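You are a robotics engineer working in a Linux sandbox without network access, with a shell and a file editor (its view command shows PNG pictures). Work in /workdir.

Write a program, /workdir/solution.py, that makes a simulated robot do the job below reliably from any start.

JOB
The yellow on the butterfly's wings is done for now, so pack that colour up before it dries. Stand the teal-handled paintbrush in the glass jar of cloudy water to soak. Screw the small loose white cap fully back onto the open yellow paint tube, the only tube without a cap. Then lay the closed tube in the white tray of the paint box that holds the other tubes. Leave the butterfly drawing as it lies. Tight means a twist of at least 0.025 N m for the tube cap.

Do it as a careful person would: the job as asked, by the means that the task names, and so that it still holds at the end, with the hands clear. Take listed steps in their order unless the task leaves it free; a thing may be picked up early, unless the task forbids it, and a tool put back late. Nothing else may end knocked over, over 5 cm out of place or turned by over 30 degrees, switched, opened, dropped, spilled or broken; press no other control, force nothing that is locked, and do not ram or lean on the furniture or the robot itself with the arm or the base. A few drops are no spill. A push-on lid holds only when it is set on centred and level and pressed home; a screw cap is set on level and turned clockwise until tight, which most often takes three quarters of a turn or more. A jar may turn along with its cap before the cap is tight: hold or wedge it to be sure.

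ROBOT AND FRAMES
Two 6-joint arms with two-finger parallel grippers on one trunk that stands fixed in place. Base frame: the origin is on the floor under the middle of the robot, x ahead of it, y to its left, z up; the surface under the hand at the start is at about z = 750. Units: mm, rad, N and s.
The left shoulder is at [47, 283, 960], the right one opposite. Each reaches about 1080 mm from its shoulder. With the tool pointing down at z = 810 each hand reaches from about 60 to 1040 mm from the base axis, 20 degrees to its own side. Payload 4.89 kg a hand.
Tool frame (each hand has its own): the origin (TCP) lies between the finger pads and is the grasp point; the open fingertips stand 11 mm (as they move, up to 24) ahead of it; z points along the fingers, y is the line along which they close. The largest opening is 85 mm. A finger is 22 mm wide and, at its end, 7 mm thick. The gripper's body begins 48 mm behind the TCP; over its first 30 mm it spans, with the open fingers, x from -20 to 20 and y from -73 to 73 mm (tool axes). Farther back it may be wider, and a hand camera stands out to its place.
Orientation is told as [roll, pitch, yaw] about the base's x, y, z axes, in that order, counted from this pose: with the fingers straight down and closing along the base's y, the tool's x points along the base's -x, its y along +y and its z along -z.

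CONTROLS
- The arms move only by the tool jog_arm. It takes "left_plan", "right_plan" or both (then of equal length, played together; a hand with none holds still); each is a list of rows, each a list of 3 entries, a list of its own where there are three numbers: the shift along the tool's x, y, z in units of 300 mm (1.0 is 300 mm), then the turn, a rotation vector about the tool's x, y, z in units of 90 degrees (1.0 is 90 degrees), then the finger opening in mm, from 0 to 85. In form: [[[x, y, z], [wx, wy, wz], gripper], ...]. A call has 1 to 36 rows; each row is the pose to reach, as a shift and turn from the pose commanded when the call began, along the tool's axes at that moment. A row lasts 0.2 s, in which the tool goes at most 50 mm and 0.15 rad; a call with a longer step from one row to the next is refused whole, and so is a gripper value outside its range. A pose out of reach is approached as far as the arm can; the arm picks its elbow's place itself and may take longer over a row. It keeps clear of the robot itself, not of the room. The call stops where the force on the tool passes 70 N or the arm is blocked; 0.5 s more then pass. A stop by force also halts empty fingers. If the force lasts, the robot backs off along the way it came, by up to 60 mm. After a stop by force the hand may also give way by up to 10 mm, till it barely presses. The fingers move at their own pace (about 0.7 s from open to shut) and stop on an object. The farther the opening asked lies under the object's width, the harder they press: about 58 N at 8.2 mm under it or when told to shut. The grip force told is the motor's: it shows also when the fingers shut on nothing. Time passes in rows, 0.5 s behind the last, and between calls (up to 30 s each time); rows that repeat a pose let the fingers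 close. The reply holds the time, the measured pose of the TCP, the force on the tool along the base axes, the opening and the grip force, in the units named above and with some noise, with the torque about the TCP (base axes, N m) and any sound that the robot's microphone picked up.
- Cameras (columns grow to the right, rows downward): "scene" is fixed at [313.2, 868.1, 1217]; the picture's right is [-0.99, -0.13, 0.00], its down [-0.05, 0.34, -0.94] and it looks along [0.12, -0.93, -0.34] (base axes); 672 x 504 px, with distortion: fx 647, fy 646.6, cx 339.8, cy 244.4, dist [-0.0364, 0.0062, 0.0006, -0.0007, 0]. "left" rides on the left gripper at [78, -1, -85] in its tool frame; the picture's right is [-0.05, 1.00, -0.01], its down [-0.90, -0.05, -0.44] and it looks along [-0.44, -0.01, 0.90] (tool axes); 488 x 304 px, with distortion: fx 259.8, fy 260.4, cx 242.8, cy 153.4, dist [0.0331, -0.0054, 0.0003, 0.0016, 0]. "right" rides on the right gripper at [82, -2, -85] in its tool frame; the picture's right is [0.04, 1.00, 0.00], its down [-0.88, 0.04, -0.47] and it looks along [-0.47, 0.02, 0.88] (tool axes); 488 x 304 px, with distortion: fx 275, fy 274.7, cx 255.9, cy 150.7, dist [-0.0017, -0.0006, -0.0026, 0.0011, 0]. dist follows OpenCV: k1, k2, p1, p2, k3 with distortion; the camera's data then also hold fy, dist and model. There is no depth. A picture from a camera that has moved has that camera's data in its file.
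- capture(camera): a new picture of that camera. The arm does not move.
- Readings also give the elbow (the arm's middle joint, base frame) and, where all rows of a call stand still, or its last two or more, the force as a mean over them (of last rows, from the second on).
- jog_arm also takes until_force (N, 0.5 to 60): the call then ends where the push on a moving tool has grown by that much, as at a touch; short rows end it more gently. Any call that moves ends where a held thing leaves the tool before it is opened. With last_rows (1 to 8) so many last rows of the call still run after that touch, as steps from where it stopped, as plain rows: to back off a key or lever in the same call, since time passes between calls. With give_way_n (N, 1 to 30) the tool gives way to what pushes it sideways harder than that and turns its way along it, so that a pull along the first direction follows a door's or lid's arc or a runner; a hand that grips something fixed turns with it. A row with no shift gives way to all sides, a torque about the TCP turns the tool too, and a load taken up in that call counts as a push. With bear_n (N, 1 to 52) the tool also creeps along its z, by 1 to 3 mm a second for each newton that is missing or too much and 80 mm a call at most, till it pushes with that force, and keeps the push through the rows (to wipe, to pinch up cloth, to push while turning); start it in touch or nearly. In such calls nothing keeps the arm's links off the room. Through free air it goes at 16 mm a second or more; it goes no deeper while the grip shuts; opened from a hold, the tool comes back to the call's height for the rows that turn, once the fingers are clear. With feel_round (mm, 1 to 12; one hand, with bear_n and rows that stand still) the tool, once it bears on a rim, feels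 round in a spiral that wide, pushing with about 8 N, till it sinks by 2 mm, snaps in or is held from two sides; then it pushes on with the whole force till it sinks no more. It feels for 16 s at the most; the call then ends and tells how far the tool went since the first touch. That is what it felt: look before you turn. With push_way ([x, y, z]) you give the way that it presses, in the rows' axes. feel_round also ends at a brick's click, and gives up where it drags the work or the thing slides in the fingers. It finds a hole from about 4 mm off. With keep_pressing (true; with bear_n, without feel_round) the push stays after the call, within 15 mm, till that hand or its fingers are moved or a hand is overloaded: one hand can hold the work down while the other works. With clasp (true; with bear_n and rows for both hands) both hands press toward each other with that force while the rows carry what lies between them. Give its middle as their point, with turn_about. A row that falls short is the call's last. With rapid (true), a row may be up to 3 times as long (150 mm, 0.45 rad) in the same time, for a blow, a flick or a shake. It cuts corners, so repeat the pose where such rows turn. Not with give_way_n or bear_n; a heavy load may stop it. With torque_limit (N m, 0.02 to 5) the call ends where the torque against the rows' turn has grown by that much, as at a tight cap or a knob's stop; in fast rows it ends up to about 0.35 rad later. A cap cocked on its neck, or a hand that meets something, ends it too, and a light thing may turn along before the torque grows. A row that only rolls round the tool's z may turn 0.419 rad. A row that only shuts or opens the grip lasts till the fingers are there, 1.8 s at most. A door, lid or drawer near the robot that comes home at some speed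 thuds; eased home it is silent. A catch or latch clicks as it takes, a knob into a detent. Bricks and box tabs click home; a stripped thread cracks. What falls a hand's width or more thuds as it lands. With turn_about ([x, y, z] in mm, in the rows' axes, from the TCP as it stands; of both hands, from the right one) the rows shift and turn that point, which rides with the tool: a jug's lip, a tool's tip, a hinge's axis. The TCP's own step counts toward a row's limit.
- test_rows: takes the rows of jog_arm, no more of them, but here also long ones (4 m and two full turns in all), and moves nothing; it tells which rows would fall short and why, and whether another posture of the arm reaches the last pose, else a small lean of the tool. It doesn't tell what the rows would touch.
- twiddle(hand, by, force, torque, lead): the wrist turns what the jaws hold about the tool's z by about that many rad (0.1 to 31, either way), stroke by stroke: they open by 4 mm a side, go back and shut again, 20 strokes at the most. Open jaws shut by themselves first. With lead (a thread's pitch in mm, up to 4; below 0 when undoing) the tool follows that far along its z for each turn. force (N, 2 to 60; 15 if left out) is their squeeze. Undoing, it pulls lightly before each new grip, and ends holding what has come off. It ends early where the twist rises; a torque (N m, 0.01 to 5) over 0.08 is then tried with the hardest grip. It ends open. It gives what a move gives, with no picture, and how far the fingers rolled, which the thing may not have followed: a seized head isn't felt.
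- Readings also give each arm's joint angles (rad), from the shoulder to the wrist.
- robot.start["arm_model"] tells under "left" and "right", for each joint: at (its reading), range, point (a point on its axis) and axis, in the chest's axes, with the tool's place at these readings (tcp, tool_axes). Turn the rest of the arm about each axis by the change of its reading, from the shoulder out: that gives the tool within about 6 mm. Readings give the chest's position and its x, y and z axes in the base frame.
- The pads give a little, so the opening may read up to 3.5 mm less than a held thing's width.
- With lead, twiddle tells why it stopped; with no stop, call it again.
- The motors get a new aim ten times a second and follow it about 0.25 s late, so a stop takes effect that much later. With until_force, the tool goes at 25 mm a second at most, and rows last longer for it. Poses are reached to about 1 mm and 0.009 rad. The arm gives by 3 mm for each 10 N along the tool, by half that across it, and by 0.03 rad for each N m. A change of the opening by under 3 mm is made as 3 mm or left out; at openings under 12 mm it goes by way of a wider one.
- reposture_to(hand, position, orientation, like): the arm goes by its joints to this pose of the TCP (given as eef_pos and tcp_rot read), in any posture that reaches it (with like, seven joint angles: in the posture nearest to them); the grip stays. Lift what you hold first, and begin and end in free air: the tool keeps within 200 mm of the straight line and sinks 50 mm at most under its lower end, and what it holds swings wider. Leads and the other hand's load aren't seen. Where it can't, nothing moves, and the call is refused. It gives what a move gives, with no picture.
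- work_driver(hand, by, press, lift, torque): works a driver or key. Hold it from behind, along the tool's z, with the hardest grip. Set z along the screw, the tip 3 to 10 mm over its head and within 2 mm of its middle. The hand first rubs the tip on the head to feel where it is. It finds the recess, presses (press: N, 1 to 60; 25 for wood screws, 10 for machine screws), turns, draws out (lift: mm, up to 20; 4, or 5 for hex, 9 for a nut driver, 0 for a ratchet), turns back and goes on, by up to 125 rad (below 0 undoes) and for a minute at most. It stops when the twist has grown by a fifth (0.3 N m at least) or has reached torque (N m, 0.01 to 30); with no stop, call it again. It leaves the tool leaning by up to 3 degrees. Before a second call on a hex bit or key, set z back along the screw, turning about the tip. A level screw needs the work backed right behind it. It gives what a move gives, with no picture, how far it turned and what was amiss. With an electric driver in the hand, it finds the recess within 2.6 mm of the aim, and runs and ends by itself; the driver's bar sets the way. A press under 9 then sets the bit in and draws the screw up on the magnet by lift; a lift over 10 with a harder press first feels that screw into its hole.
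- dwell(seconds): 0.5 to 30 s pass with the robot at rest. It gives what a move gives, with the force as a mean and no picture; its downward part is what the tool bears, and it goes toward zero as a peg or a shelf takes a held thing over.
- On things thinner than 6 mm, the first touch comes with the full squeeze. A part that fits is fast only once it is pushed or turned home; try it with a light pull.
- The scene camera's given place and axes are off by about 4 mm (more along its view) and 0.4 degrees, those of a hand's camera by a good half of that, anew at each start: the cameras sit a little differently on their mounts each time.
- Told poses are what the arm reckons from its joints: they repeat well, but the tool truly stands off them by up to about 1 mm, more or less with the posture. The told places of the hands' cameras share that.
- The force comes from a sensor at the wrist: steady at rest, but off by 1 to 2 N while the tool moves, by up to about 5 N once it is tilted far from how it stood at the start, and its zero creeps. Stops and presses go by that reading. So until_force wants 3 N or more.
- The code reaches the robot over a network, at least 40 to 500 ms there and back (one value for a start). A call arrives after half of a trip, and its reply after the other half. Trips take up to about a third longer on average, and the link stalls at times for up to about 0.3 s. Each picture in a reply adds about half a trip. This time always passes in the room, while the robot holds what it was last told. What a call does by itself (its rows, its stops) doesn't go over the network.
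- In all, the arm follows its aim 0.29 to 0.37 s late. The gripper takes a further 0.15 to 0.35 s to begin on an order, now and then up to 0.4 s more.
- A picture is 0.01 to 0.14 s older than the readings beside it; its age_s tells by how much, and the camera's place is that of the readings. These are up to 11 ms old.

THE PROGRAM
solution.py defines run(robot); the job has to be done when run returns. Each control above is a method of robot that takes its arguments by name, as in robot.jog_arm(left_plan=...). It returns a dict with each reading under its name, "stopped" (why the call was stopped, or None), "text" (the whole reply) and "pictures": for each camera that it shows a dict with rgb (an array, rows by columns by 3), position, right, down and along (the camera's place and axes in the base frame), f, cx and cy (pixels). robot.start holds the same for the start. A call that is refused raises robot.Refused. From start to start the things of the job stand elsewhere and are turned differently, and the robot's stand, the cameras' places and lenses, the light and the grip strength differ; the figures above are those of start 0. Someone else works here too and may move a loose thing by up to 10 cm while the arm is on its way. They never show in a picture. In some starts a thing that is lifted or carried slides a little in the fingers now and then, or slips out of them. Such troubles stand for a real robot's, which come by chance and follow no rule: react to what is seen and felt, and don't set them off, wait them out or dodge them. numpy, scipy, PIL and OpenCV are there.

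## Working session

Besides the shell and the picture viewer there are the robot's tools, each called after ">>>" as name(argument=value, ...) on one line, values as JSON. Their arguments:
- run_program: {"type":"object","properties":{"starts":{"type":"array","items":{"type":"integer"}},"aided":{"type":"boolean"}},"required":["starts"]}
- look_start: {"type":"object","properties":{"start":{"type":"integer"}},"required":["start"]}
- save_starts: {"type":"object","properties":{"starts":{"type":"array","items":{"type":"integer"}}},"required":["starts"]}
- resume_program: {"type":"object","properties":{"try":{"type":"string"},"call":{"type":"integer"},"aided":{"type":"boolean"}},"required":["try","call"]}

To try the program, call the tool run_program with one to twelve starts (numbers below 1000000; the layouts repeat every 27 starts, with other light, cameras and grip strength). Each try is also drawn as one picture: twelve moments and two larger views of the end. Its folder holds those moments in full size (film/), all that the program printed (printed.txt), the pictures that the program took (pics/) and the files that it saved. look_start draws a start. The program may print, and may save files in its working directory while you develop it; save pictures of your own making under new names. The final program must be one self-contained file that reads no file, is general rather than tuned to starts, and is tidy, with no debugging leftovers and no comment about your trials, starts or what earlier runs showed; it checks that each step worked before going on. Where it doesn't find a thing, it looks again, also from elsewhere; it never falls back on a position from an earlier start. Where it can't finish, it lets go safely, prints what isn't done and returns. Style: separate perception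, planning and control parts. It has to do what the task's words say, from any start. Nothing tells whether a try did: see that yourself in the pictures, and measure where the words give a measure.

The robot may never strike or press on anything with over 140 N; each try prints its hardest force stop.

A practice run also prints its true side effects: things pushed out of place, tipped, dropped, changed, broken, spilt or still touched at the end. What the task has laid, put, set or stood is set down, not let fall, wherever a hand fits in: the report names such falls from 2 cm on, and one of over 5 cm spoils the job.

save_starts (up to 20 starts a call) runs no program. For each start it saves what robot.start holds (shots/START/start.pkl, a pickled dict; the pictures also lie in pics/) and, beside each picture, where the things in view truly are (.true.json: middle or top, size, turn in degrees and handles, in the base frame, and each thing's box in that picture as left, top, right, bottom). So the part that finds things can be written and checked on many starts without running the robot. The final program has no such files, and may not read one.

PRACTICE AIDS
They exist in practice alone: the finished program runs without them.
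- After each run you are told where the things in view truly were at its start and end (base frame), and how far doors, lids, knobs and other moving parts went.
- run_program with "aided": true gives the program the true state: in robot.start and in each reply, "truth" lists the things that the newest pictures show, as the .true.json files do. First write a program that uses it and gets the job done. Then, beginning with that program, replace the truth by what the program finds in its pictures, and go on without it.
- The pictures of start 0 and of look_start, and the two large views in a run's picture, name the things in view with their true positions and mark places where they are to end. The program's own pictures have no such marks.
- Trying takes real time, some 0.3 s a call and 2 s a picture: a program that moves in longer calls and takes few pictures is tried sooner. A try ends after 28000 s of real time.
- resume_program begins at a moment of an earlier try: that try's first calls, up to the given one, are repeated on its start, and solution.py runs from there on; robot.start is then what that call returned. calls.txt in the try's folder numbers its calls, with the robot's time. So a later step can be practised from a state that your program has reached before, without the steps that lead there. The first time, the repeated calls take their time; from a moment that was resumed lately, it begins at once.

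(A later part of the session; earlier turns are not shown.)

```bash
cd /workdir && cat src/a_head.py src/b_view.py src/c_find.py
```

```text
"""Packs up the yellow paint: brush into the water jar, cap onto the tube, tube into its tray.

The left hand moves the brush and turns the cap; the right hand holds the tube and lays it away.
Lengths are in mm, angles in rad, forces in N, all in the base frame unless said otherwise.
"""
from dataclasses import dataclass

import cv2
import numpy as np
from scipy.optimize import least_squares, minimize
from scipy.spatial.transform import Rotation

# ======================================================================================
# Geometry
# ======================================================================================

X, Y, Z = np.eye(3)
DOWN = np.diag([-1.0, 1.0, -1.0])


def unit(v):
    return np.asarray(v, float) / np.linalg.norm(v)


def turn(axis, angle):
    return Rotation.from_rotvec(unit(axis) * angle).as_matrix()


def rotvec(matrix):
    return Rotation.from_matrix(matrix).as_rotvec()


def heading(angle):
    return np.array([np.cos(angle), np.sin(angle), 0.0])


def azimuth(v):
    return float(np.arctan2(v[1], v[0]))


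def wrap(angle):
    return (angle + np.pi) % (2 * np.pi) - np.pi


def at_height(point, z):
    return np.array([point[0], point[1], z], float)


def level_distance(a, b):
    return float(np.hypot(a[0] - b[0], a[1] - b[1]))


def tool_axes(yaw, lean=0.0):
    """Fingers down with the camera behind them as seen along yaw, then leant ahead by lean."""
    return turn(Z, yaw) @ turn(Y, -lean) @ DOWN


def circle(count):
    angles = np.linspace(0, 2 * np.pi, count, endpoint=False)
    return np.c_[np.cos(angles), np.sin(angles), np.zeros(count)]


# ======================================================================================
# Perception
# ======================================================================================

def fingertip_reach(opening):
    """How far the fingertips stand ahead of the TCP."""
    return float(np.interp(opening, [0, 14, 30, 50, 70, 85], [24, 24, 23.1, 20.5, 16, 10.8]))


def box_corners(xs, ys, zs):
    return np.array([[x, y, z] for x in xs for y in ys for z in zs], float)


def finger_boxes(opening):
    """Boxes in the tool frame that enclose both fingers."""
    tip, pad = fingertip_reach(opening), opening / 2
    boxes = []
    for side in (-1, 1):
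        boxes.append(box_corners((-13, 14), (side * (pad - 2), side * (pad + 11)), (tip - 40, tip + 3)))
        boxes.append(box_corners((-16, 16), (side * pad, side * (pad + 23)), (tip - 50, tip - 14)))
        boxes.append(box_corners((-22, 22), (side * pad, side * (pad + 50)), (tip - 80, tip - 38)))
    return boxes


def blur(layer, sigma):
    return cv2.GaussianBlur(layer, (0, 0), sigma)


def ramp(values, low, high):
    return np.clip((values - low) / (high - low), 0, 1).astype(np.float32)


def read_pixels(layer, pixels):
    pixels = np.asarray(pixels, np.float32)
    grid = pixels.reshape(-1, pixels.shape[-2] if pixels.ndim > 1 else 1, 2)
    values = cv2.remap(layer, grid, None, cv2.INTER_LINEAR)
    return values.reshape(pixels.shape[:-1] + layer.shape[2:])


class View:
    """One picture with its camera model, and its colours told relative to the wooden table's."""

    def __init__(self, picture, hidden=(), shift=0.0):
        self.rgb = np.asarray(picture["rgb"], np.float32)
        self.position = np.asarray(picture["position"], float) + shift
        self.axes = np.array([picture["right"], picture["down"], picture["along"]], float)
        self.focal = np.array([picture["f"], picture.get("fy", picture["f"])], float)
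        self.middle = np.array([picture["cx"], picture["cy"]], float)
        self.dist = np.asarray(picture.get("dist", np.zeros(5)), float)

        self.clear = np.zeros(self.rgb.shape[:2], np.float32)
        self.clear[1:-1, 1:-1] = 1
        for corners in hidden:
            outline = cv2.convexHull(self.project(corners).round().astype(np.int32))
            cv2.fillConvexPoly(self.clear, outline, 0)

        red, green, blue = np.moveaxis(np.log(blur(self.rgb, 0.6) + 12), 2, 0)
        cool, greenish, light = blue - red, green - red, (red + green + blue) / 3
        lit = (self.clear > 0) & (light > np.median(light) - 0.6)
        wood = lit & (np.abs(cool - np.percentile(cool[lit], 25)) < 0.1)
        self.cool = cool - np.median(cool[wood])
        self.greenish = greenish - np.median(greenish[wood])
        self.light = light - np.median(light[wood])
        self.grey = ramp(self.cool, 0.08, 0.22)
        self.yellow = ramp(self.greenish - self.cool, 0.2, 0.5) * ramp(self.greenish, -0.12, -0.02)
        self.teal = ramp(self.greenish, 0.22, 0.42) * ramp(self.cool, 0.25, 0.45)

    def project(self, points, shift=0.0):
        local = (np.asarray(points, float) - self.position - shift) @ self.axes.T
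        x, y = np.moveaxis(np.clip(local[..., :2] / np.maximum(local[..., 2:], 1.0), -4, 4), -1, 0)
        k1, k2, p1, p2, k3 = self.dist
        r2 = np.minimum(x * x + y * y, 2.5)
        gain = 1 + r2 * (k1 + r2 * (k2 + r2 * k3))
        bent = np.stack([x * gain + 2 * p1 * x * y + p2 * (r2 + 2 * x * x),
                         y * gain + 2 * p2 * x * y + p1 * (r2 + 2 * y * y)], -1)
        return bent * self.focal + self.middle

    def rays(self, pixels):
        matrix = np.array([[self.focal[0], 0, self.middle[0]], [0, self.focal[1], self.middle[1]], [0, 0, 1]])
        flat = cv2.undistortPoints(np.asarray(pixels, float).reshape(-1, 1, 2), matrix, self.dist)[:, 0]
        return np.c_[flat, np.ones(len(flat))] @ self.axes

    def on_plane(self, pixels, point, normal=Z):
        rays = self.rays(pixels)
        return self.position + rays * ((point - self.position) @ normal / (rays @ normal))[:, None]

    def sample(self, layer, points):
        return read_pixels(layer, self.project(points))

    def pixels_per_mm(self, point):
        return self.focal[0] / ((point - self.position) @ self.axes[2])


def level_grid(centre, half, step):
    """Points of a level square; rows run along x, columns along y."""
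    offsets = np.arange(-half, half + step / 2, step)
    return centre + offsets[:, None, None] * X + offsets[None, :, None] * Y


@dataclass
class Pose:
    """Where a thing lies on the table, and how well its pattern matched there."""
    point: np.ndarray
    yaw: float = 0.0
    score: float = 0.0

    def place(self, points):
        return self.point + np.asarray(points, float) @ turn(Z, self.yaw).T


def patch(xs, ys, z, step=2.0):
    return np.array([[x, y, z] for x in np.arange(xs[0], xs[1] + 0.01, step)
                     for y in np.arange(ys[0], ys[1] + 0.01, step)], float)


def rings(radii, z, count=24):
    return np.vstack([circle(count) * radius + z * Z for radius in radii])


def pattern_score(view, pattern, pose):
    """A pattern is a list of (layer, points, weight): the weighted sum of the layers' means."""
    total = 0.0
    for layer, points, weight in pattern:
        pixels = view.project(pose.place(points))
        clear = read_pixels(view.clear, pixels)
        total += weight * (read_pixels(layer, pixels) * clear).sum() / max(clear.sum(), 0.5 * len(points))
    return float(total)


def stamp(points, step):
    cells = np.round(points[:, :2] / step).astype(int)
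    reach = np.abs(cells).max()
    kernel = np.zeros((2 * reach + 1, 2 * reach + 1), np.float32)
    np.add.at(kernel, tuple((cells + reach).T), 1 / len(points))
    return kernel


def spread(flat, points, step):
    """The mean of a level map over the points, for every place of their origin."""
    return cv2.filter2D(flat, -1, stamp(points, step), borderType=cv2.BORDER_CONSTANT)


def peaks(scores, grid, count, apart):
    scores, found = scores.copy(), []
    for _ in range(count):
        cell = np.unravel_index(scores.argmax(), scores.shape)
        found.append(cell)
        scores[np.linalg.norm(grid - grid[cell], axis=2) < apart] = -np.inf
    return found


def search_pattern(view, pattern, centre, half, step, yaws=(0.0,), count=1):
    """The best poses of a pattern within a square of the table."""
    grid = level_grid(centre, half, step)
    maps = [view.sample(layer * view.clear, grid + points[:, 2].mean() * Z) for layer, points, _ in pattern]
    best, best_yaw = np.full(grid.shape[:2], -np.inf), np.zeros(grid.shape[:2])
    for yaw in yaws:
        scores = sum(weight * spread(flat, points @ turn(Z, yaw).T, step)
                     for flat, (_, points, weight) in zip(maps, pattern))
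        best_yaw[scores > best] = yaw
        best = np.maximum(best, scores)
    return [Pose(grid[cell], best_yaw[cell], best[cell]) for cell in peaks(best, grid, count, 30)]


def refine_pose(score, pose, shift=2.0, swing=0.0):
    """Climbs from a pose to the nearest maximum of score(pose)."""
    scales = np.array([shift, shift, swing] if swing else [shift, shift])

    def moved(change):
        change = change * scales
        return Pose(pose.point + [change[0], change[1], 0], pose.yaw + (change[2] if swing else 0))

    simplex = np.vstack([np.zeros(len(scales)), np.eye(len(scales))])
    fit = minimize(lambda change: -score(moved(change)), simplex[0], method="Nelder-Mead",
                   options={"initial_simplex": simplex, "xatol": 0.02, "fatol": 1e-4, "maxfev": 200})
    best = moved(fit.x)
    return Pose(best.point, best.yaw, -fit.fun)


def refine_pattern(view, pattern, pose, shift=2.0, swing=0.0):
    return refine_pose(lambda trial: pattern_score(view, pattern, trial), pose, shift, swing)


# ---- Brush: its pose is the middle of the teal handle, with yaw toward the blunt end ----

BRUSH_RADIUS = 3.5
BRUSH_TEAL_LENGTH = 121
BRUSH_TIP = -102
BRUSH_END = 98


def find_brush(view, centre, half):
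    table = centre[2]
    teal = view.teal * view.clear
    blobs = cv2.morphologyEx((teal > 0.3).astype(np.uint8), cv2.MORPH_CLOSE, np.ones((7, 7), np.uint8))
    count, labels, stats, _ = cv2.connectedComponentsWithStats(blobs)
    best = None
    for label in range(1, count):
        if stats[label, cv2.CC_STAT_AREA] < 30:
            continue
        rows, columns = np.nonzero(labels == label)
        points = view.on_plane(np.c_[columns, rows], (table + BRUSH_RADIUS) * Z)
        weights = teal[rows, columns] + 1e-3
        middle = np.average(points, axis=0, weights=weights)
        variances, directions = np.linalg.eigh(np.cov(points[:, :2].T, aweights=weights))
        if variances[0] > 4.0 ** 2 or np.abs(middle - centre).max() > half:
            continue
        along = np.r_[directions[:, 1], 0]
        steps = np.arange(-130.0, 130.0)
        covered = steps[view.sample(teal, middle + steps[:, None] * along) > 0.4]
        if len(covered) < 0.5 * BRUSH_TEAL_LENGTH or abs(np.ptp(covered) / BRUSH_TEAL_LENGTH - 1) > 0.18:
            continue
        middle = middle + along * (covered[0] + covered[-1]) / 2
        beyond = (np.ptp(covered) / 2 + np.arange(4.0, 26.0))[:, None] * along
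        ahead, behind = (view.sample(view.light, middle + side * beyond).mean() for side in (1, -1))
        found = Pose(at_height(middle, table), azimuth(along if ahead < behind else -along), abs(ahead - behind))
        if best is None or found.score > best.score:
            best = found
    return best


# ---- Jar ----

JAR_RADIUS = 37
JAR_HEIGHT = 92
JAR_FLOOR = 6


def dark_lines(view):
    return ramp(cv2.morphologyEx(view.light, cv2.MORPH_BLACKHAT, np.ones((7, 7), np.uint8)), 0.05, 0.25)


def find_jar(view, centre, half):
    """Looks for the dark lines of the glass rim all round a patch of cloudy water."""
    step = 2.0
    grid = level_grid(centre, half, step)
    lines = view.sample(dark_lines(view) * view.clear, grid + (JAR_HEIGHT - 6) * Z)
    lines = cv2.dilate(lines, np.ones((3, 3), np.uint8))
    arcs = np.sort([spread(lines, arc, step) for arc in np.split(circle(72) * 31, 12)], axis=0)
    cloudy = ramp(view.greenish, 0.01, 0.06) * (1 - ramp(view.cool, 0.15, 0.25)) * view.clear
    water = spread(view.sample(cloudy, grid + JAR_HEIGHT / 2 * Z), rings((6, 12, 18, 24), 0), step)
    busy = spread(lines, rings((4, 9, 14), 0), step)
    scores = arcs[:8].mean(axis=0) * (0.25 + 0.75 * water) * (1 - busy)
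    cell = peaks(scores, grid, 1, 0)[0]
    return Pose(grid[cell], 0.0, float(scores[cell])) if scores[cell] > 0.22 else None


def brush_in_jar(view, jar):
    """How much teal shows along the best line that stands on the jar's floor and passes its mouth."""
    feet = jar + rings((0, 16, 32), JAR_FLOOR, 16)
    mouths = jar + rings((8, 16, 22, 28), JAR_HEIGHT, 72)
    ways = mouths[None] - feet[:, None]
    ways /= np.linalg.norm(ways, axis=2, keepdims=True)
    points = feet[:, None, None] + ways[:, :, None] * np.arange(95.0, 156.0, 6)[:, None]
    return float(view.sample(view.teal * view.clear, points).mean(axis=2).max())


# ---- Tube: its pose is its middle, with yaw toward the neck ----

TUBE_TAIL, TUBE_SHOULDER, TUBE_NECK = -35.0, 29.5, 35.0
TUBE_LABEL = 10.5
TUBE_SLOPE = 0.09


def tube_axis_point(along):
    """A point of the lying tube's axis, which rises from the flat tail to the round shoulder."""
    return np.array([along, 0.0, 4.7 + TUBE_SLOPE * along])


def tube_outline(margin):
    """Points that far outside the outline of the lying tube, the neck left out."""
    points = []
    for along in np.arange(TUBE_TAIL + 2, TUBE_SHOULDER - 1, 2):
        half = np.interp(along, [-28, 0, TUBE_SHOULDER], [10, 8.3, 7.1]) + margin
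        points += [tube_axis_point(along) + side * half * Y for side in (-1, 1)]
    points += [tube_axis_point(TUBE_TAIL - margin) + y * Y for y in np.linspace(-8, 8, 16)]
    points += [tube_axis_point(TUBE_SHOULDER + margin) + y * Y for y in (-6.2, -5.8, 5.8, 6.2)]
    return np.array(points)


def tube_label(margin):
    angles = circle(32)
    points = np.sign(angles) * np.abs(angles) ** 0.7 * [14.5 + margin, 7.5 + margin, 0] + TUBE_LABEL * X
    points[:, 2] = 4.7 + TUBE_SLOPE * points[:, 0] + np.interp(points[:, 0], [-4, 25], [4, 7]) * np.abs(angles[:, 0])
    return points


def find_tube(view, centre, half):
    solid = np.maximum(view.grey, view.yellow)
    solid = cv2.morphologyEx(solid, cv2.MORPH_CLOSE, np.ones((3, 3), np.uint8))
    shape = [(solid, patch((-32, 26), (-5, 5), 5), 1.0),
             (solid, np.vstack([tube_outline(5), tube_outline(8), patch((48, 52), (-8, 8), 5)]), -1.0),
             (view.yellow, patch((0, 22), (-4, 4), 9), 0.3),
             (view.yellow, patch((-32, -10), (-6, 6), 4), -0.5)]
    edges = [(solid, np.vstack([tube_outline(-0.7), tube_outline(-1.8)]), 1.0),
             (solid, np.vstack([tube_outline(0.7), tube_outline(1.8)]), -1.0),
             (view.yellow, np.vstack([tube_label(-1), tube_label(-2.5)]), 0.5),
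             (view.yellow, np.vstack([tube_label(1), tube_label(2.5)]), -0.5)]
    rough = search_pattern(view, shape, centre, half, 2.5, np.radians(np.arange(0, 360, 10)))[0]
    rough = refine_pattern(view, shape, rough, 2.0, 0.06)
    if rough.score < 0.72:
        return None
    both_ways = [rough, Pose(rough.place([-5.5, 0, 0]), rough.yaw + np.pi)]
    best = max((refine_pattern(view, edges, pose, 1.5, 0.03) for pose in both_ways), key=lambda pose: pose.score)
    return best if best.score > 0.66 else None


# ---- Tray: its pose is the middle of its two rows of tubes, with yaw toward their tails ----

SLOTS = np.array([[x, y, 0.0] for x in (-41.3, 41.3) for y in 17.0 * np.arange(-4, 5)])
TRAY_TOP = 17.0


def slot_points(points):
    return (SLOTS[:, None] + points[None]).reshape(-1, 3)


def printed(view):
    """Marks what is neither white nor light grey."""
    white = (view.grey > 0.9) & (view.clear > 0) & (view.light > -0.3)
    if white.sum() < 50:
        return np.ones_like(view.grey)
    tint = np.hypot(view.cool - np.median(view.cool[white]), view.greenish - np.median(view.greenish[white]))
    return np.maximum(ramp(tint, 0.15, 0.45), ramp(-view.light, 0.7, 1.1))


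def find_tray(view, centre, half, guess=None):
    colour = printed(view)
    label = -TUBE_LABEL
    bands = [(colour, slot_points(patch((label - 9, label + 9), (-4.5, 4.5), 14, 3)), 1.0),
             (colour, slot_points(patch((16, 31), (-6, 6), 12, 3)), -0.5),
             (colour, slot_points(patch((-41, -29), (-6, 6), 14, 3)), -0.5),
             (view.grey, np.vstack([patch((-86, -80), (-84, 78), 14, 6), patch((54, 84), (-84, 78), 14, 6)]), 0.5),
             (view.grey, np.vstack([patch((-112, -100), (-84, 78), 14, 6), patch((100, 112), (-84, 78), 14, 6)]), -0.3)]
    flanks = np.vstack([patch((label - 11, label + 15), (y, y), 12.5) for y in (-8.5, 8.5)])
    ends = np.vstack([patch((x - 1, x + 1), (-3, 3), 14) for x in (label - 16, label + 16)])
    labels = [(colour, slot_points(patch((label - 13, label + 13), (-4, 4), 13.5)), 1.0),
              (colour, slot_points(flanks), -0.7),
              (colour, slot_points(ends), -0.3)]
    yaws = np.radians(np.arange(0, 360, 6)) if guess is None else guess + np.radians(np.arange(-24, 25, 4))
    rough = refine_pattern(view, bands, search_pattern(view, bands, centre, half, 3.0, yaws)[0], 3.0, 0.03)
    if rough.score < 0.75:
        return None
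    fits = [refine_pattern(view, labels, Pose(rough.place(y * Y), rough.yaw), 1.5, 0.015) for y in (-17, -6, 6, 17)]
    return max(fits, key=lambda pose: pose.score + pattern_score(view, bands + tray_sides(view), pose))


def tray_sides(view):
    inside = np.vstack([patch((-80, 80), (y, y + 4), 15, 4) for y in (-82, 78)])
    outside = np.vstack([patch((-80, 80), (y, y + 4), 15, 4) for y in (-101, 97)])
    return [(view.grey, inside, 0.5), (view.grey, outside, -0.5)]


def find_empty_slot(view, tray):
    """The slot that shows neither a label nor lettering, as the pose of a tube's tail direction."""
    colour, lettering = printed(view), dark_lines(view)
    contents = [(colour, patch((-20, 0), (-4, 4), 13), 1.0), (lettering, patch((-18, 22), (-3, 3), 12, 1), 1.5)]
    slots = [Pose(tray.place(slot), tray.yaw) for slot in SLOTS]
    slots = [slot for slot in slots if view.sample(view.clear, slot.place(contents[1][1])).mean() > 0.9]
    for slot in slots:
        slot.score = pattern_score(view, contents, slot)
    emptiest = min(slots, key=lambda slot: slot.score, default=None)
    return emptiest if emptiest is not None and emptiest.score < 0.35 else None
```

```bash
cd /workdir && cat src/d_cap.py src/e_plan.py src/f_control.py
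```

```text
# ---- Cap ----

CAP_LENGTH = 12.0
CAP_MOUTH_RADIUS, CAP_TOP_RADIUS = 5.5, 4.6


def cap_candidates(view, centre, half):
    """Small grey spots with bare table round them, the likeliest first."""
    solid = np.maximum.reduce([view.grey, view.yellow, ramp(-view.light, 0.9, 1.3)])
    spot = [(view.grey * (1 - view.teal), rings((1, 2.5, 4), 9), 1.0), (solid, rings((13, 16, 19), 6), -2.0)]
    return [pose for pose in search_pattern(view, spot, centre, half, 1.5, count=4) if pose.score > 0.3]


def cap_rims(margin):
    return np.vstack([rings([CAP_MOUTH_RADIUS + margin], -margin / 2),
                      rings([CAP_TOP_RADIUS + margin], CAP_LENGTH + margin / 2)])


def silhouette(view, points):
    """Evenly spaced pixels round the outline of a convex body."""
    hull = cv2.convexHull(view.project(points).astype(np.float32))[:, 0]
    hull = np.vstack([hull, hull[:1]])
    way = np.r_[0, np.cumsum(np.linalg.norm(np.diff(hull, axis=0), axis=1))]
    stations = np.linspace(0, way[-1], 48, endpoint=False)
    return np.c_[np.interp(stations, way, hull[:, 0]), np.interp(stations, way, hull[:, 1])]


def cap_score(view, pose):
    return sum(weight * read_pixels(view.grey, silhouette(view, pose.place(cap_rims(margin)))).mean()
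               for margin, weight in ((-1.6, 0.5), (-0.6, 0.5), (0.6, -0.5), (1.6, -0.5)))


def find_cap(view, centre, half):
    fits = [refine_pose(lambda pose: cap_score(view, pose), rough, 1.5) for rough in cap_candidates(view, centre, half)]
    best = max(fits, key=lambda pose: pose.score, default=None)
    return best if best is not None and best.score > 0.4 else None


def find_dot(view, layer, point, radius, leeway):
    """The pixel near a point where a layer stands out most above a ring round it, and by how much."""
    scale = view.pixels_per_mm(point)
    offsets = np.arange(-(leeway + radius) * scale, (leeway + radius) * scale, 0.5)
    pixels = view.project(point) + np.stack(np.meshgrid(offsets, offsets), -1)
    layer = blur(layer, 1.0)
    values = read_pixels(layer, pixels)
    ring = np.max([read_pixels(layer, pixels + way[:2] * radius * scale) for way in circle(16)], axis=0)
    cell = np.unravel_index((values - ring).argmax(), values.shape)
    middle, contrast = pixels[cell], float(values[cell] - ring[cell])
    for _ in range(3 if contrast > 0 else 0):
        weights = np.clip(values - ring[cell], 0, None) * (np.linalg.norm(pixels - middle, axis=2) < radius * scale)
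        middle = np.tensordot(weights, pixels, 2) / weights.sum()
    return middle, contrast


def locate_neck(sightings, guess):
    """The dot of paint in the tube's neck, from (view, tool axes) of a hand that rolls round it."""
    dots = []
    for view, axes in sightings:
        pixel, contrast = find_dot(view, view.rgb[..., :2].mean(axis=2) - view.rgb[..., 2], guess, 3.2, 7)
        log("neck dot", pixel, contrast)  # DEV
        if contrast > 12:
            dots.append((view, axes, pixel))
    if len(dots) < 3:
        return None

    def errors(unknowns):
        point, camera_shift = unknowns[:3], unknowns[3:]
        misses = [view.project(point, axes @ camera_shift) - pixel for view, axes, pixel in dots]
        return np.r_[np.ravel(misses), 0.3 * camera_shift]

    fit = least_squares(errors, np.r_[guess, 0, 0, 0], loss="soft_l1")
    log("neck", fit.x[:3] - guess, fit.x[3:], fit.fun[:-3])  # DEV
    return fit.x[:3] if np.median(np.abs(fit.fun[:-3])) < 1.0 else None


def locate_mouth(sightings, reach):
    """The held cap's dark mouth in the tool frame, from (other hand's view, TCP, tool axes)."""
    dots = []
    for view, position, axes in sightings:
        pixel, contrast = find_dot(view, -view.rgb.mean(axis=2), position + reach * axes[:, 2], 4.2, 6)
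        log("mouth dot", pixel, contrast)  # DEV
        if contrast > 20:
            dots.append((view, position, axes, pixel))
    if len(dots) < 3:
        return None

    def errors(unknowns):
        mouth, camera_shift = np.r_[unknowns[:2], reach], unknowns[2:]
        misses = [view.project(position + axes @ mouth, camera_shift) - pixel for view, position, axes, pixel in dots]
        return np.r_[np.ravel(misses), 0.15 * camera_shift]

    fit = least_squares(errors, np.zeros(5), loss="soft_l1")
    log("mouth", fit.x[:2], fit.x[2:], fit.fun[:-3])  # DEV
    return np.r_[fit.x[:2], reach] if np.median(np.abs(fit.fun[:-3])) < 1.0 else None


# ======================================================================================
# Planning
# ======================================================================================

ROW_SHIFT, ROW_TURN = 42.0, 0.14


class Kinematics:
    """One arm's chain of joints, to tell beforehand which tool paths it can follow."""

    def __init__(self, model, chest_position, chest_axes):
        chest = np.array(chest_axes, float)
        self.rest = np.array(model["at"])
        self.limits = np.array(model["range"])
        self.points = np.array(model["point"]) @ chest + chest_position
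        self.hinges = np.array(model["axis"]) @ chest
        self.tcp = np.array(model["tcp"]) @ chest + chest_position
        self.tool = Rotation.from_matrix((np.array(model["tool_axes"]) @ chest).T).as_matrix()
        self.moving = self.limits[:, 1] > self.limits[:, 0]

    def forward(self, joints):
        rotation, offset, hinges, points = np.eye(3), np.zeros(3), [], []
        turns = Rotation.from_rotvec(self.hinges * (joints - self.rest)[:, None]).as_matrix()
        for point, hinge, step in zip(self.points, self.hinges, turns):
            hinges.append(rotation @ hinge)
            points.append(rotation @ point + offset)
            rotation = rotation @ step
            offset = points[-1] - rotation @ point
        position = rotation @ self.tcp + offset
        jacobian = np.c_[np.cross(hinges, position - np.array(points)) / 300, hinges].T
        return position, rotation @ self.tool, jacobian

    def solve(self, position, axes, joints):
        for _ in range(12):
            reached, reached_axes, jacobian = self.forward(joints)
            error = np.r_[(position - reached) / 300, rotvec(axes @ reached_axes.T)]
            if np.linalg.norm(error) < 1e-3:
                return joints
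            joints = joints + np.linalg.solve(jacobian.T @ jacobian + 1e-3 * np.eye(len(joints)), jacobian.T @ error)
        return None

    def is_easy(self, joints):
        """Within the joints' ranges, with neither elbow nor wrist stretched out."""
        room = np.minimum(joints - self.limits[:, 0], self.limits[:, 1] - joints)[self.moving].min()
        return room > 0.02 and joints[3] > 0.3 and np.sin(joints[5]) > 0.3

    def follow(self, poses, joints):
        """The joint angles at the end of a path, or None if the arm cannot follow it."""
        for position, axes in poses:
            joints = self.solve(position, axes, joints)
            if joints is None or not self.is_easy(joints):
                return None
        return joints


def glide(start, end, shift=ROW_SHIFT, long_way=False):
    """Poses along a straight line, one a row; the tool rolls the short or the long way round."""
    (position, axes), (goal, goal_axes) = start, end
    cross = np.cross(axes[:, 2], goal_axes[:, 2])
    sine = np.linalg.norm(cross)
    swing = cross * np.arctan2(sine, axes[:, 2] @ goal_axes[:, 2]) / max(sine, 1e-9)
    roll = azimuth((Rotation.from_rotvec(swing).as_matrix() @ axes).T @ goal_axes[:, 0])
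    if long_way:
        roll -= np.copysign(2 * np.pi, roll)
    rows = int(max(np.linalg.norm(goal - position) / shift, np.linalg.norm(np.r_[swing, roll]) / ROW_TURN)) + 1
    return [(position + (goal - position) * part,
             Rotation.from_rotvec(swing * part).as_matrix() @ axes @ turn(Z, roll * part))
            for part in np.arange(1, rows + 1) / rows]


def balls_along(start, end, radius):
    """A rod as rows of (x, y, z, radius)."""
    count = int(np.linalg.norm(np.subtract(end, start)) / max(radius, 15)) + 2
    return np.c_[np.linspace(start, end, count), np.full(count, radius)]


HAND_BALLS = np.array([[0, 0, 0, 28], [0, 25, -40, 28], [0, -25, -40, 28], [0, 28, -75, 36], [0, -28, -75, 36],
                       [0, 0, -120, 45], [0, 0, -170, 45], [0, 0, -240, 65], [50, 0, -115, 25], [85, 0, -92, 30]], float)


def placed(balls, position, axes):
    return np.c_[balls[:, :3] @ axes.T + position, balls[:, 3]]


def clearance(balls, obstacles):
    gaps = np.linalg.norm(balls[:, None, :3] - obstacles[None, :, :3], axis=2) - balls[:, 3:] - obstacles[:, 3]
    return float(gaps.min())


def plan_route(kinematics, joints, start, end, body, obstacles, cruise):
    """The lowest path up, across and down that the arm can follow clear of the obstacles."""
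    needed = min(5.0, clearance(placed(body, *start), obstacles) - 1)
    for long_way in (False, True):
        for height in cruise + np.array([0, 60, 120, 180, 260]):
            raised = [(at_height(position, max(position[2], height)), axes) for position, axes in (start, end)]
            route = glide(start, raised[0]) + glide(*raised, long_way=long_way) + glide(raised[1], end)
            if all(clearance(placed(body, *pose), obstacles) > needed for pose in route):
                if kinematics.follow(route, joints) is not None:
                    return route
                break
    return None


def slot_poses(slot, middle, height):
    """Tool poses that bring the held tube's middle over a slot, the straightest first.

    The wrist cannot roll quite all the way round; a lean to the side and a slight skew make up for it.
    """
    choices = [(ahead, aside, skew) for ahead in (6, 10, 15) for aside in range(-12, 13, 4) for skew in range(-5, 6)]
    poses = []
    for ahead, aside, skew in np.radians(sorted(choices, key=lambda each: np.abs(each) @ [0.15, 0.15, 1])):
        axes = tool_axes(slot.yaw + np.pi + skew, -ahead) @ turn([np.cos(TUBE_SLOPE), 0, np.sin(TUBE_SLOPE)], aside)
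        poses.append((slot.point + height * Z - axes @ middle, axes))
    return poses


# ======================================================================================
# Control
# ======================================================================================

MAX_ROWS = 36


class Setback(Exception):
    """A step did not work out; it may be tried again."""


class Link:
    """The robot and its latest readings."""

    def __init__(self, robot):
        self.robot, self.readings = robot, robot.start

    def call(self, control, **arguments):
        try:
            self.readings = getattr(self.robot, control)(**arguments)
        except self.robot.Refused as refusal:
            raise Setback(f"the robot refused a move ({refusal})") from refusal
        trace(self, control, arguments)  # DEV
        return self.readings["stopped"]


class Arm:
    """One arm. Its aim is the pose last commanded, from which the rows of a call count."""

    def __init__(self, link, side):
        self.link, self.side = link, side
        start = link.readings
        self.kinematics = Kinematics(start["arm_model"][side], start["chest position"], start["chest axes"])
        self.aim = self.pose
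        self.opening = min(self.width, 85.0)
        self.camera_shift = np.zeros(3)
        self.load = None

    def reading(self, name):
        return np.array(self.link.readings[f"{self.side}_{name}"], float)

    @property
    def pose(self):
        return self.reading("eef_pos"), Rotation.from_euler("xyz", self.reading("tcp_rot")).as_matrix() @ DOWN

    @property
    def width(self):
        return float(self.reading("gripper_width"))

    @property
    def squeeze(self):
        return float(self.reading("grasp_force"))

    @property
    def joints(self):
        return self.reading("joint angles")

    @property
    def holding(self):
        return self.width > 2.5 and self.squeeze > 1.5

    def look(self):
        position, axes = self.pose
        picture = self.link.robot.capture(camera=self.side)["pictures"][self.side]
        fingers = [corners @ axes.T + position for corners in finger_boxes(self.width) + ([] if self.load is None else [self.load])]
        keep(self, picture, fingers, axes @ self.camera_shift)  # DEV
        return View(picture, fingers, axes @ self.camera_shift)

    def play(self, poses, **options):
        """Runs through the poses, one a row. Returns why the robot stopped early, or None."""
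        for first in range(0, len(poses), MAX_ROWS):
            part = poses[first:first + MAX_ROWS]
            origin, frame = self.aim
            rows = [[(frame.T @ (position - origin) / 300).tolist(),
                     (rotvec(frame.T @ axes) / (np.pi / 2)).tolist(), float(self.opening)] for position, axes in part]
            stopped = self.link.call("jog_arm", **{f"{self.side}_plan": rows}, **options)
            self.aim = part[-1]
            if not stopped and np.linalg.norm(self.pose[0] - self.aim[0]) > 8:
                stopped = "it fell short"
            if stopped:
                self.aim = self.pose
                return stopped
        return None

    def follow(self, poses):
        stopped = self.play(poses)
        if stopped:
            raise Setback(f"the {self.side} arm stopped on its way: {stopped}")

    def move(self, position, axes=None, shift=ROW_SHIFT):
        goal = (position, self.aim[1] if axes is None else axes)
        self.follow(glide(self.aim, goal, shift) + [goal])

    def move_by(self, change, shift=ROW_SHIFT):
        self.move(self.aim[0] + change, shift=shift)

    def trim(self, position, axes, tolerance=0.4):
        """Corrects the aim until the measured pose is the one wanted."""
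        for _ in range(3):
            reached, reached_axes = self.pose
            if np.linalg.norm(position - reached) < tolerance:
                break
            self.move(self.aim[0] + position - reached, axes @ reached_axes.T @ self.aim[1])
        self.aim = position, axes

    def feel(self, change, force=4.0, shift=2.0):
        """Moves slowly until something is touched; tells whether it was."""
        position, axes = self.aim
        return bool(self.play(glide(self.aim, (position + change, axes), shift), until_force=force))

    def rest(self, rows=3):
        self.play([self.aim] * rows)

    def set_fingers(self, opening):
        self.opening = float(np.clip(opening, 0, 85))
        self.rest(1)

    def squeeze_up_to(self, force, narrowest):
        """Closes a little at a time. The fingers take no step under 3 mm, so each goes by way of a wider one."""
        while self.squeeze < force and self.opening > narrowest:
            wanted = self.opening - 0.4
            self.set_fingers(wanted + 3.5)
            self.set_fingers(wanted)
            log("  squeeze", wanted, self.width, self.squeeze)  # DEV
```

```bash
cd /workdir && cat src/f_screw.py src/g_job.py
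```

```text
THREAD_PITCH = 1.1
TIGHT_TWIST = 0.06


class Screwing:
    """The cap hand's moves along and round the neck of the tube that the other hand holds.

    Places are those of the cap's mouth, from the neck's end, in the axes `facing` (z into the neck).
    """

    def __init__(self, cap_arm, tube_arm, facing, neck, mouth):
        self.arm, self.tube_arm = cap_arm, tube_arm
        self.facing, self.neck, self.mouth = facing, neck, mouth
        self.roll = azimuth(facing.T @ cap_arm.aim[1][:, 0])
        self.middle_roll = self.roll + cap_arm.joints[-1]
        self.first_roll, self.last_roll = self.middle_roll - 2.95, self.middle_roll + 2.95
        self.place = self.measured_place()
        self.unloaded = tube_arm.reading("force")

    def pose_for(self, place, roll):
        axes = self.facing @ turn(Z, roll)
        return self.neck + self.facing @ place - axes @ self.mouth, axes

    def measured_place(self):
        position, axes = self.arm.pose
        return self.facing.T @ (position + axes @ self.mouth - self.neck)

    def path(self, place, roll, shift, twist):
        rows = int(max(np.linalg.norm(place - self.place) / shift, abs(roll - self.roll) / twist)) + 1
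        steps = np.linspace(np.r_[self.place, self.roll], np.r_[place, roll], rows + 1)[1:]
        return [self.pose_for(step[:3], step[3]) for step in steps]

    def go(self, place, roll=None, shift=0.5):
        roll = self.roll if roll is None else roll
        poses = self.path(place, roll, shift, ROW_TURN)
        self.arm.follow(poses + poses[-1:] * 3)
        self.place, self.roll = place, roll

    def push(self):
        self.arm.rest()
        return float((self.tube_arm.reading("force") - self.unloaded) @ self.facing[:, 2])

    def twist(self):
        readings = []
        for _ in range(3):
            self.arm.rest(1)
            readings.append(-self.arm.reading("wrist_torque") @ self.facing[:, 2])
        return float(np.mean(readings))

    def state(self, tag):  # DEV
        log(tag, self.place.round(1), self.measured_place().round(1), "RF", (self.facing.T @ (self.tube_arm.reading("force") - self.unloaded)).round(1), "T", int(-self.arm.reading("wrist_torque") @ self.facing[:, 2] * 1000), self.tube_arm.width, self.tube_arm.squeeze, self.arm.width, self.arm.squeeze)  # DEV
    # DEV
    def sight(self):
        """Rolls the cap hand beside the tube and over its neck: each camera measures what the other hand holds."""
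        beside = self.facing.T @ self.tube_arm.pose[1] @ [-4, -45, 22]
        mouths, necks = [], []
        self.go(at_height(beside, -25), self.first_roll, 25)
        for roll in self.first_roll + np.radians([0, 135, 270]):
            self.go(beside, roll, 10)
            mouths.append((self.tube_arm.look(), *self.arm.pose))
        self.go(at_height(beside, -18), shift=10)
        for roll in self.first_roll + np.radians([270, 180, 90, 0]):
            self.go(-18 * Z, roll, 15)
            necks.append((self.arm.look(), self.arm.pose[1]))
        neck, mouth = locate_neck(necks, self.neck), locate_mouth(mouths, self.mouth[2])
        if neck is None or mouth is None:
            raise Setback("the neck or the cap's mouth does not show")
        log("neck off", self.facing.T @ (neck - self.neck))  # DEV
        self.neck, self.mouth = neck, mouth
        self.place = self.measured_place()

    def touch(self, place):
        """Comes down through place until the cap bears lightly; tells how deep that is."""
        self.go(at_height(self.place, place[2] - 2.5), shift=4)
        self.go(place - 2.5 * Z)
        self.arm.trim(*self.pose_for(self.place, self.roll), 0.3)
        self.arm.rest(5)
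        self.unloaded = self.tube_arm.reading("force")
        self.go(place)
        while self.push() < 1.2:
            if self.place[2] > place[2] + 9:
                raise Setback("the cap did not meet the neck")
            self.go(self.place + 0.6 * Z)
        self.state("touch")  # DEV
        return self.measured_place()[2]

    def first_stroke(self):
        """Turns the cap under a light push, then tells by a light pull whether the thread has caught."""
        for roll in np.linspace(self.roll, self.last_roll, 7)[1:]:
            feed = THREAD_PITCH * (roll - self.roll) / (2 * np.pi) + np.clip(0.2 * (2.0 - self.push()), -0.4, 0.4)
            self.go(self.place + feed * Z, roll)
            self.state("turn")  # DEV
        for _ in range(5):
            self.go(self.place - 0.6 * Z)
            self.state("pull")  # DEV
            if self.push() < -1.3:
                self.go(self.place + 0.7 * Z)
                return True
        return False

    def start_thread(self):
        """The cap goes over the neck only within half a millimetre, so it is tried at places round about."""
        round_about = np.vstack([[0, 0, 0], 0.6 * circle(6), [0, 0, 0], 1.1 * circle(10)])
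        rim, margin = 0.0, 1.5
        for offset in round_about:
            depth = self.touch(offset + (rim - margin) * Z)
            self.tube_arm.look()  # DEV
            margin = 0.3
            if depth < rim + 1.9:
                rim = depth
            elif self.first_stroke():
                return
            else:
                rim, margin = depth - 1.0, 3.5
                self.go(self.place - 4 * Z)
                self.go(self.place, self.first_roll)
        raise Setback("the cap's thread did not catch")

    def regrip(self):
        self.arm.set_fingers(20)
        self.go(self.place, self.first_roll)
        self.arm.trim(*self.pose_for(self.place, self.roll))
        slack = self.twist()
        self.arm.set_fingers(6)
        self.state("regrip")  # DEV
        return slack

    def holds_twist(self, slack):
        """A torque stop lets the twist go again, so it is built up in small steps and read at rest."""
        for _ in range(8):
            if self.roll > self.last_roll - 0.05:
                break
            self.go(self.place, self.roll + 0.05)
            twist = self.twist() - slack
            self.state(f"twist {twist:.3f} at {self.roll - self.first_roll:.2f}")  # DEV
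            if twist > TIGHT_TWIST:
                return True
        return False

    def tighten(self):
        """Turns on in slow strokes until the cap holds well over the twist that counts as tight."""
        lead = THREAD_PITCH / (2 * np.pi) * Z
        for _ in range(3):
            slack = self.regrip()
            while self.roll < self.last_roll - 0.1:
                poses = self.path(self.place + lead * (self.last_roll - self.roll), self.last_roll, 1.0, 0.07)
                stopped = self.arm.play(poses, torque_limit=TIGHT_TWIST)
                roll = self.middle_roll - self.arm.joints[-1] if stopped else self.last_roll
                self.place, self.roll = self.place + lead * (roll - self.roll), roll
                if self.holds_twist(slack):
                    return
        raise Setback("the cap did not come tight")


# ======================================================================================
# The job
# ======================================================================================

NOMINAL_TABLE = 750.0
SURVEY_HEIGHT, CLOSE_HEIGHT, CRUISE_HEIGHT = 310.0, 65.0, 65.0
LEFT_SPOTS = [(360, 270), (600, 300), (360, 480), (380, 40), (620, 60), (600, 520)]
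MIDDLE_SPOTS = [(420, -60), (330, -220), (600, -100), (350, 100), (600, 120), (560, -330)]
RIGHT_SPOTS = [(790, -320), (720, -500), (740, -100), (520, -350)]
BRUSH_GRIP = 30.0
BRUSH_LEAN = np.radians(26)
TUBE_GRIP = 16.0
TUBE_TILT = np.radians(58)
THREAD_PITCH = 1.1


class Job:
    def __init__(self, robot):
        link = Link(robot)
        self.left, self.right = Arm(link, "left"), Arm(link, "right")
        self.table, self.table_felt = NOMINAL_TABLE, False
        self.jar = None
        self.standing = []
        self.neck = None

    # ---- Getting about ----

    def spot(self, x, y, height=0.0):
        return np.array([x, y, self.table + height], float)

    def route(self, arm, pose, load=None, cruise=CRUISE_HEIGHT):
        other = self.right if arm is self.left else self.left
        obstacles = np.vstack([placed(HAND_BALLS, *other.pose)] + self.standing)
        body = HAND_BALLS if load is None else np.vstack([HAND_BALLS, load])
        return plan_route(arm.kinematics, arm.joints, arm.aim, pose, body, obstacles, self.table + cruise)

    def travel(self, arm, poses, load=None, cruise=CRUISE_HEIGHT):
        """Goes to the first of the poses to which there is a clear way."""
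        for pose in poses:
            route = self.route(arm, pose, load, cruise)
            if route:
                arm.follow(route + [pose])
                return
        raise Setback(f"the {arm.side} hand has no clear way")

    def look_down(self, arm, point, height, yaw=0.0):
        yaws = yaw + np.radians([0, 30, -30, 60, -60, 100, -100])
        position = at_height(point, self.table + height)
        self.travel(arm, [(position, tool_axes(each, lean)) for each in yaws for lean in (0, 0.15, 0.3)])
        return arm.look()

    def search(self, arm, name, find, spots):
        for x, y in spots:
            found = find(self.look_down(arm, (x, y), SURVEY_HEIGHT), self.spot(x + 60, y), 260)
            log("search", name, found)  # DEV
            if found:
                return found
        raise Setback(f"the {name} is nowhere to be seen")

    def home_in(self, arm, name, find, pose, hover):
        """Looks from the poses hover(pose) until the thing is seen where it was expected."""
        for _ in range(4):
            self.travel(arm, hover(pose))
            seen = find(arm.look(), at_height(pose.point, self.table), 130)
            log("home", name, seen)  # DEV
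            if seen is None:
                break
            if level_distance(seen.point, pose.point) < 10 and abs(wrap(seen.yaw - pose.yaw)) < 0.2:
                return seen
            pose = seen
        raise Setback(f"the {name} is no longer where it was seen")

    def calibrate(self, arm, find, pose):
        """Corrects the camera's place on the hand until a thing shows at one place from two sides."""
        sightings = []
        for yaw in (pose.yaw + np.pi * (0.75 if arm is self.right else -0.75), pose.yaw):
            seen = find(self.look_down(arm, pose.point, CLOSE_HEIGHT, yaw), at_height(pose.point, self.table), 130)
            log("calibrate", seen)  # DEV
            if seen is None or level_distance(seen.point, pose.point) > 20:
                raise Setback("a thing is no longer where it was seen")
            sightings.append((seen.point[:2], arm.pose[1][:2, :2]))
        (first, first_axes), (second, second_axes) = sightings
        arm.camera_shift[:2] += np.linalg.solve(first_axes - second_axes, second - first)
        log("camera shift", arm.camera_shift)  # DEV

    def straddle(self, arm, point, axes, opening, width, gap):
        """Lowers the open fingers to the table round a point; closed to width, they will stand gap above it."""
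        reach = fingertip_reach(opening)
        arm.opening = opening
        above = at_height(point, self.table + reach + 17)
        arm.move(above, axes)
        arm.trim(above, axes, 0.7)
        touched = arm.feel(-(21 if self.table_felt else 35) * Z)
        level = arm.pose[0][2] - reach
        log("touch", touched, level, self.table)  # DEV
        if not touched or abs(level - self.table) > (2.5 if self.table_felt else 15):
            raise Setback("the fingers did not come down on the table")
        self.table, self.table_felt = level, True
        grip = at_height(point, level + fingertip_reach(width) + gap)
        arm.move(grip, axes)
        arm.trim(grip, axes)

    def set_aside(self, arm):
        side = 1 if arm is self.left else -1
        self.travel(arm, [(self.spot(480, side * 300, SURVEY_HEIGHT), tool_axes(0))])

    # ---- Brush ----

    def note_jar(self, jar):
        self.jar = at_height(jar.point, self.table)
        self.standing = [np.c_[self.jar + rings([JAR_RADIUS - 14], height, 8), np.full(8, 17.0)]
                         for height in (20, 50, JAR_HEIGHT - 12)]

    def soak_brush(self):
        arm = self.left
        self.note_jar(self.search(arm, "jar", find_jar, LEFT_SPOTS))
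        brush = self.search(arm, "brush", find_brush, LEFT_SPOTS)
        arm.opening = 50
        brush = self.home_in(arm, "brush", find_brush, brush,
                             lambda pose: [(pose.place([0, 0, 115]), tool_axes(pose.yaw))])
        self.straddle(arm, brush.place(BRUSH_GRIP * X), tool_axes(brush.yaw), 30, 7, 0.8)
        for _ in range(3):
            arm.set_fingers(10)
            arm.set_fingers(4)
            log("brush grip", arm.width, arm.squeeze)  # DEV
            if arm.squeeze < 45:
                break
        if not arm.holding:
            raise Setback("the fingers missed the brush")
        tip = np.array([BRUSH_GRIP - BRUSH_TIP, 0, arm.pose[0][2] - self.table - BRUSH_RADIUS])
        load = balls_along(tip, tip - (BRUSH_END - BRUSH_TIP) * X, 5)

        self.jar[2] = self.table
        away = azimuth(self.jar - self.spot(520, -100))
        yaws = away + np.radians([0, -20, 20, -40, 40, -60, 60, -80, -100])
        for _ in range(3):
            self.travel(arm, [(self.jar + 70 * heading(yaw - np.pi / 2) + 170 * Z, tool_axes(yaw)) for yaw in yaws], load)
            jar = find_jar(arm.look(), self.jar, 150)
            log("jar", jar)  # DEV
            if jar is None:
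                raise Setback("the jar is no longer where it was seen")
            moved = level_distance(jar.point, self.jar)
            self.note_jar(jar)
            if moved < 25:
                break
        entries = [tool_axes(yaw, np.pi / 2 - BRUSH_LEAN) for yaw in yaws]
        self.travel(arm, [(self.jar + (JAR_HEIGHT + 15) * Z - axes @ tip, axes) for axes in entries], load)
        arm.look()  # DEV
        axes = arm.aim[1]
        foot = self.jar - 22 * unit(at_height(axes[:, 2], 0)) + (JAR_FLOOR + 2) * Z
        touched = arm.feel(foot - axes @ tip - arm.aim[0], shift=5)
        log("inserted", touched, arm.pose[0] + arm.pose[1] @ tip - self.jar, arm.width, arm.squeeze)  # DEV
        arm.look()  # DEV
        arm.set_fingers(14)
        arm.set_fingers(40)
        arm.look()  # DEV
        arm.move_by(-60 * axes[:, 2], 20)
        score = brush_in_jar(self.look_down(arm, self.jar, 280), self.jar)
        log("brush in jar", score)  # DEV
        self.standing.append(np.c_[self.jar + rings([50], 160, 8), np.full(8, 40.0)])

    # ---- Tube and cap ----

    def pick_tube(self):
        arm = self.right
        self.set_aside(self.left)
        tube = self.search(arm, "tube", find_tube, MIDDLE_SPOTS)
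        self.calibrate(arm, find_tube, tube)
        tube = self.home_in(arm, "tube", find_tube, tube,
                            lambda pose: [(pose.place([0, 0, CLOSE_HEIGHT]), tool_axes(pose.yaw))])
        self.straddle(arm, tube.place(TUBE_GRIP * X), tool_axes(tube.yaw), 32, 15, 1.2)
        arm.set_fingers(20.5)
        arm.set_fingers(17)
        arm.squeeze_up_to(5.5, 11)
        if not arm.holding:
            raise Setback("the fingers missed the tube")
        position, axes = arm.pose
        tube.point[2] = self.table
        self.neck = axes.T @ (tube.place(tube_axis_point(TUBE_NECK)) - position) * [1, 0, 1]
        log("neck in hand", self.neck)  # DEV
        arm.load = box_corners((-30, 56), (-13, 13), (8, 27))
        arm.look()  # DEV
        arm.move_by(20 * Z, 10)
        return tube

    def pick_cap(self, cap):
        arm = self.left
        cap.yaw = -np.pi / 4

        def find(view, centre, half):
            seen = find_cap(view, centre, half)
            return seen and Pose(seen.point, cap.yaw, seen.score)

        arm.opening = 60
        self.calibrate(arm, find, cap)
        cap = self.home_in(arm, "cap", find, cap, lambda pose: [(pose.place([0, 0, CLOSE_HEIGHT]), tool_axes(pose.yaw))])
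        self.straddle(arm, cap.point, tool_axes(cap.yaw), 26, 10, 3.0)
        arm.set_fingers(14)
        arm.set_fingers(6)
        log("cap grip", arm.width, arm.squeeze)  # DEV
        if not arm.holding:
            raise Setback("the fingers missed the cap")
        return arm.pose[0][2] - self.table

    def close_tube(self):
        left, right = self.left, self.right
        self.set_aside(left)
        cap = self.search(right, "cap", find_cap, MIDDLE_SPOTS)
        self.pick_tube()
        holding_axes = turn(X, TUBE_TILT) @ tool_axes(np.pi / 2)
        self.travel(right, [(self.spot(470, cap.point[1] - 190, 75), tool_axes(np.pi / 2))])
        reach = self.pick_cap(cap)

        meeting = self.spot(470, -150, 80)
        out = holding_axes @ [-np.cos(TUBE_SLOPE), 0, -np.sin(TUBE_SLOPE)]
        facing = turn(X, TUBE_TILT + TUBE_SLOPE - np.pi / 2) @ DOWN
        neck = meeting + holding_axes @ self.neck
        self.travel(left, [(neck + 100 * out, facing)])
        self.travel(right, [(meeting, holding_axes)])
        neck = right.pose[0] + right.pose[1] @ self.neck
        screwing = Screwing(left, right, facing, neck, reach * Z)
        screwing.sight()
        self.neck = right.pose[1].T @ (screwing.neck - right.pose[0])
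        screwing.start_thread()
        right.look()  # DEV
        right.set_fingers(right.opening - 3.0)
        screwing.state("firm")  # DEV
        screwing.tighten()
        right.look()  # DEV
        left.set_fingers(22)
        left.move_by(60 * out, 15)
        right.look()  # DEV
        left.look()  # DEV

    def stow_tube(self):
        arm = self.right
        self.set_aside(self.left)
        self.travel(arm, [(self.spot(470, -150, 75), tool_axes(0))])
        tray = self.search(arm, "tray", find_tray, RIGHT_SPOTS)
        view = self.look_down(arm, tray.point, 190, tray.yaw)
        tray = find_tray(view, tray.point, 130, tray.yaw)
        slot = tray and find_empty_slot(view, tray)
        log("tray", tray, slot)  # DEV
        if not slot:
            raise Setback("the tray shows no empty slot")
        middle = self.neck + TUBE_NECK * np.array([np.cos(TUBE_SLOPE), 0, np.sin(TUBE_SLOPE)])
        middle[1] = 0
        self.travel(arm, slot_poses(slot, middle, 60))
        arm.look()  # DEV
        position, axes = arm.aim
        arm.trim(position, axes)
        lowest = (box_corners((-11, 11), (-14, 14), (fingertip_reach(arm.width),)) @ axes.T)[:, 2].min()
        touched = arm.feel((self.table + TRAY_TOP + 0.5 - lowest - position[2]) * Z, shift=3)
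        log("lowered", touched, arm.pose[0] - position, arm.width, arm.squeeze)  # DEV
        arm.look()  # DEV
        arm.set_fingers(arm.width + 5)
        arm.load = None
        arm.move_by(50 * Z, 15)
        arm.set_fingers(60)
        arm.look()  # DEV
        self.set_aside(arm)


def run(robot):
    job = Job(robot)
    try:
        job.soak_brush()
        job.close_tube()
        job.stow_tube()
    except Setback as setback:
        print("Not done:", setback)
    finish()  # DEV
```

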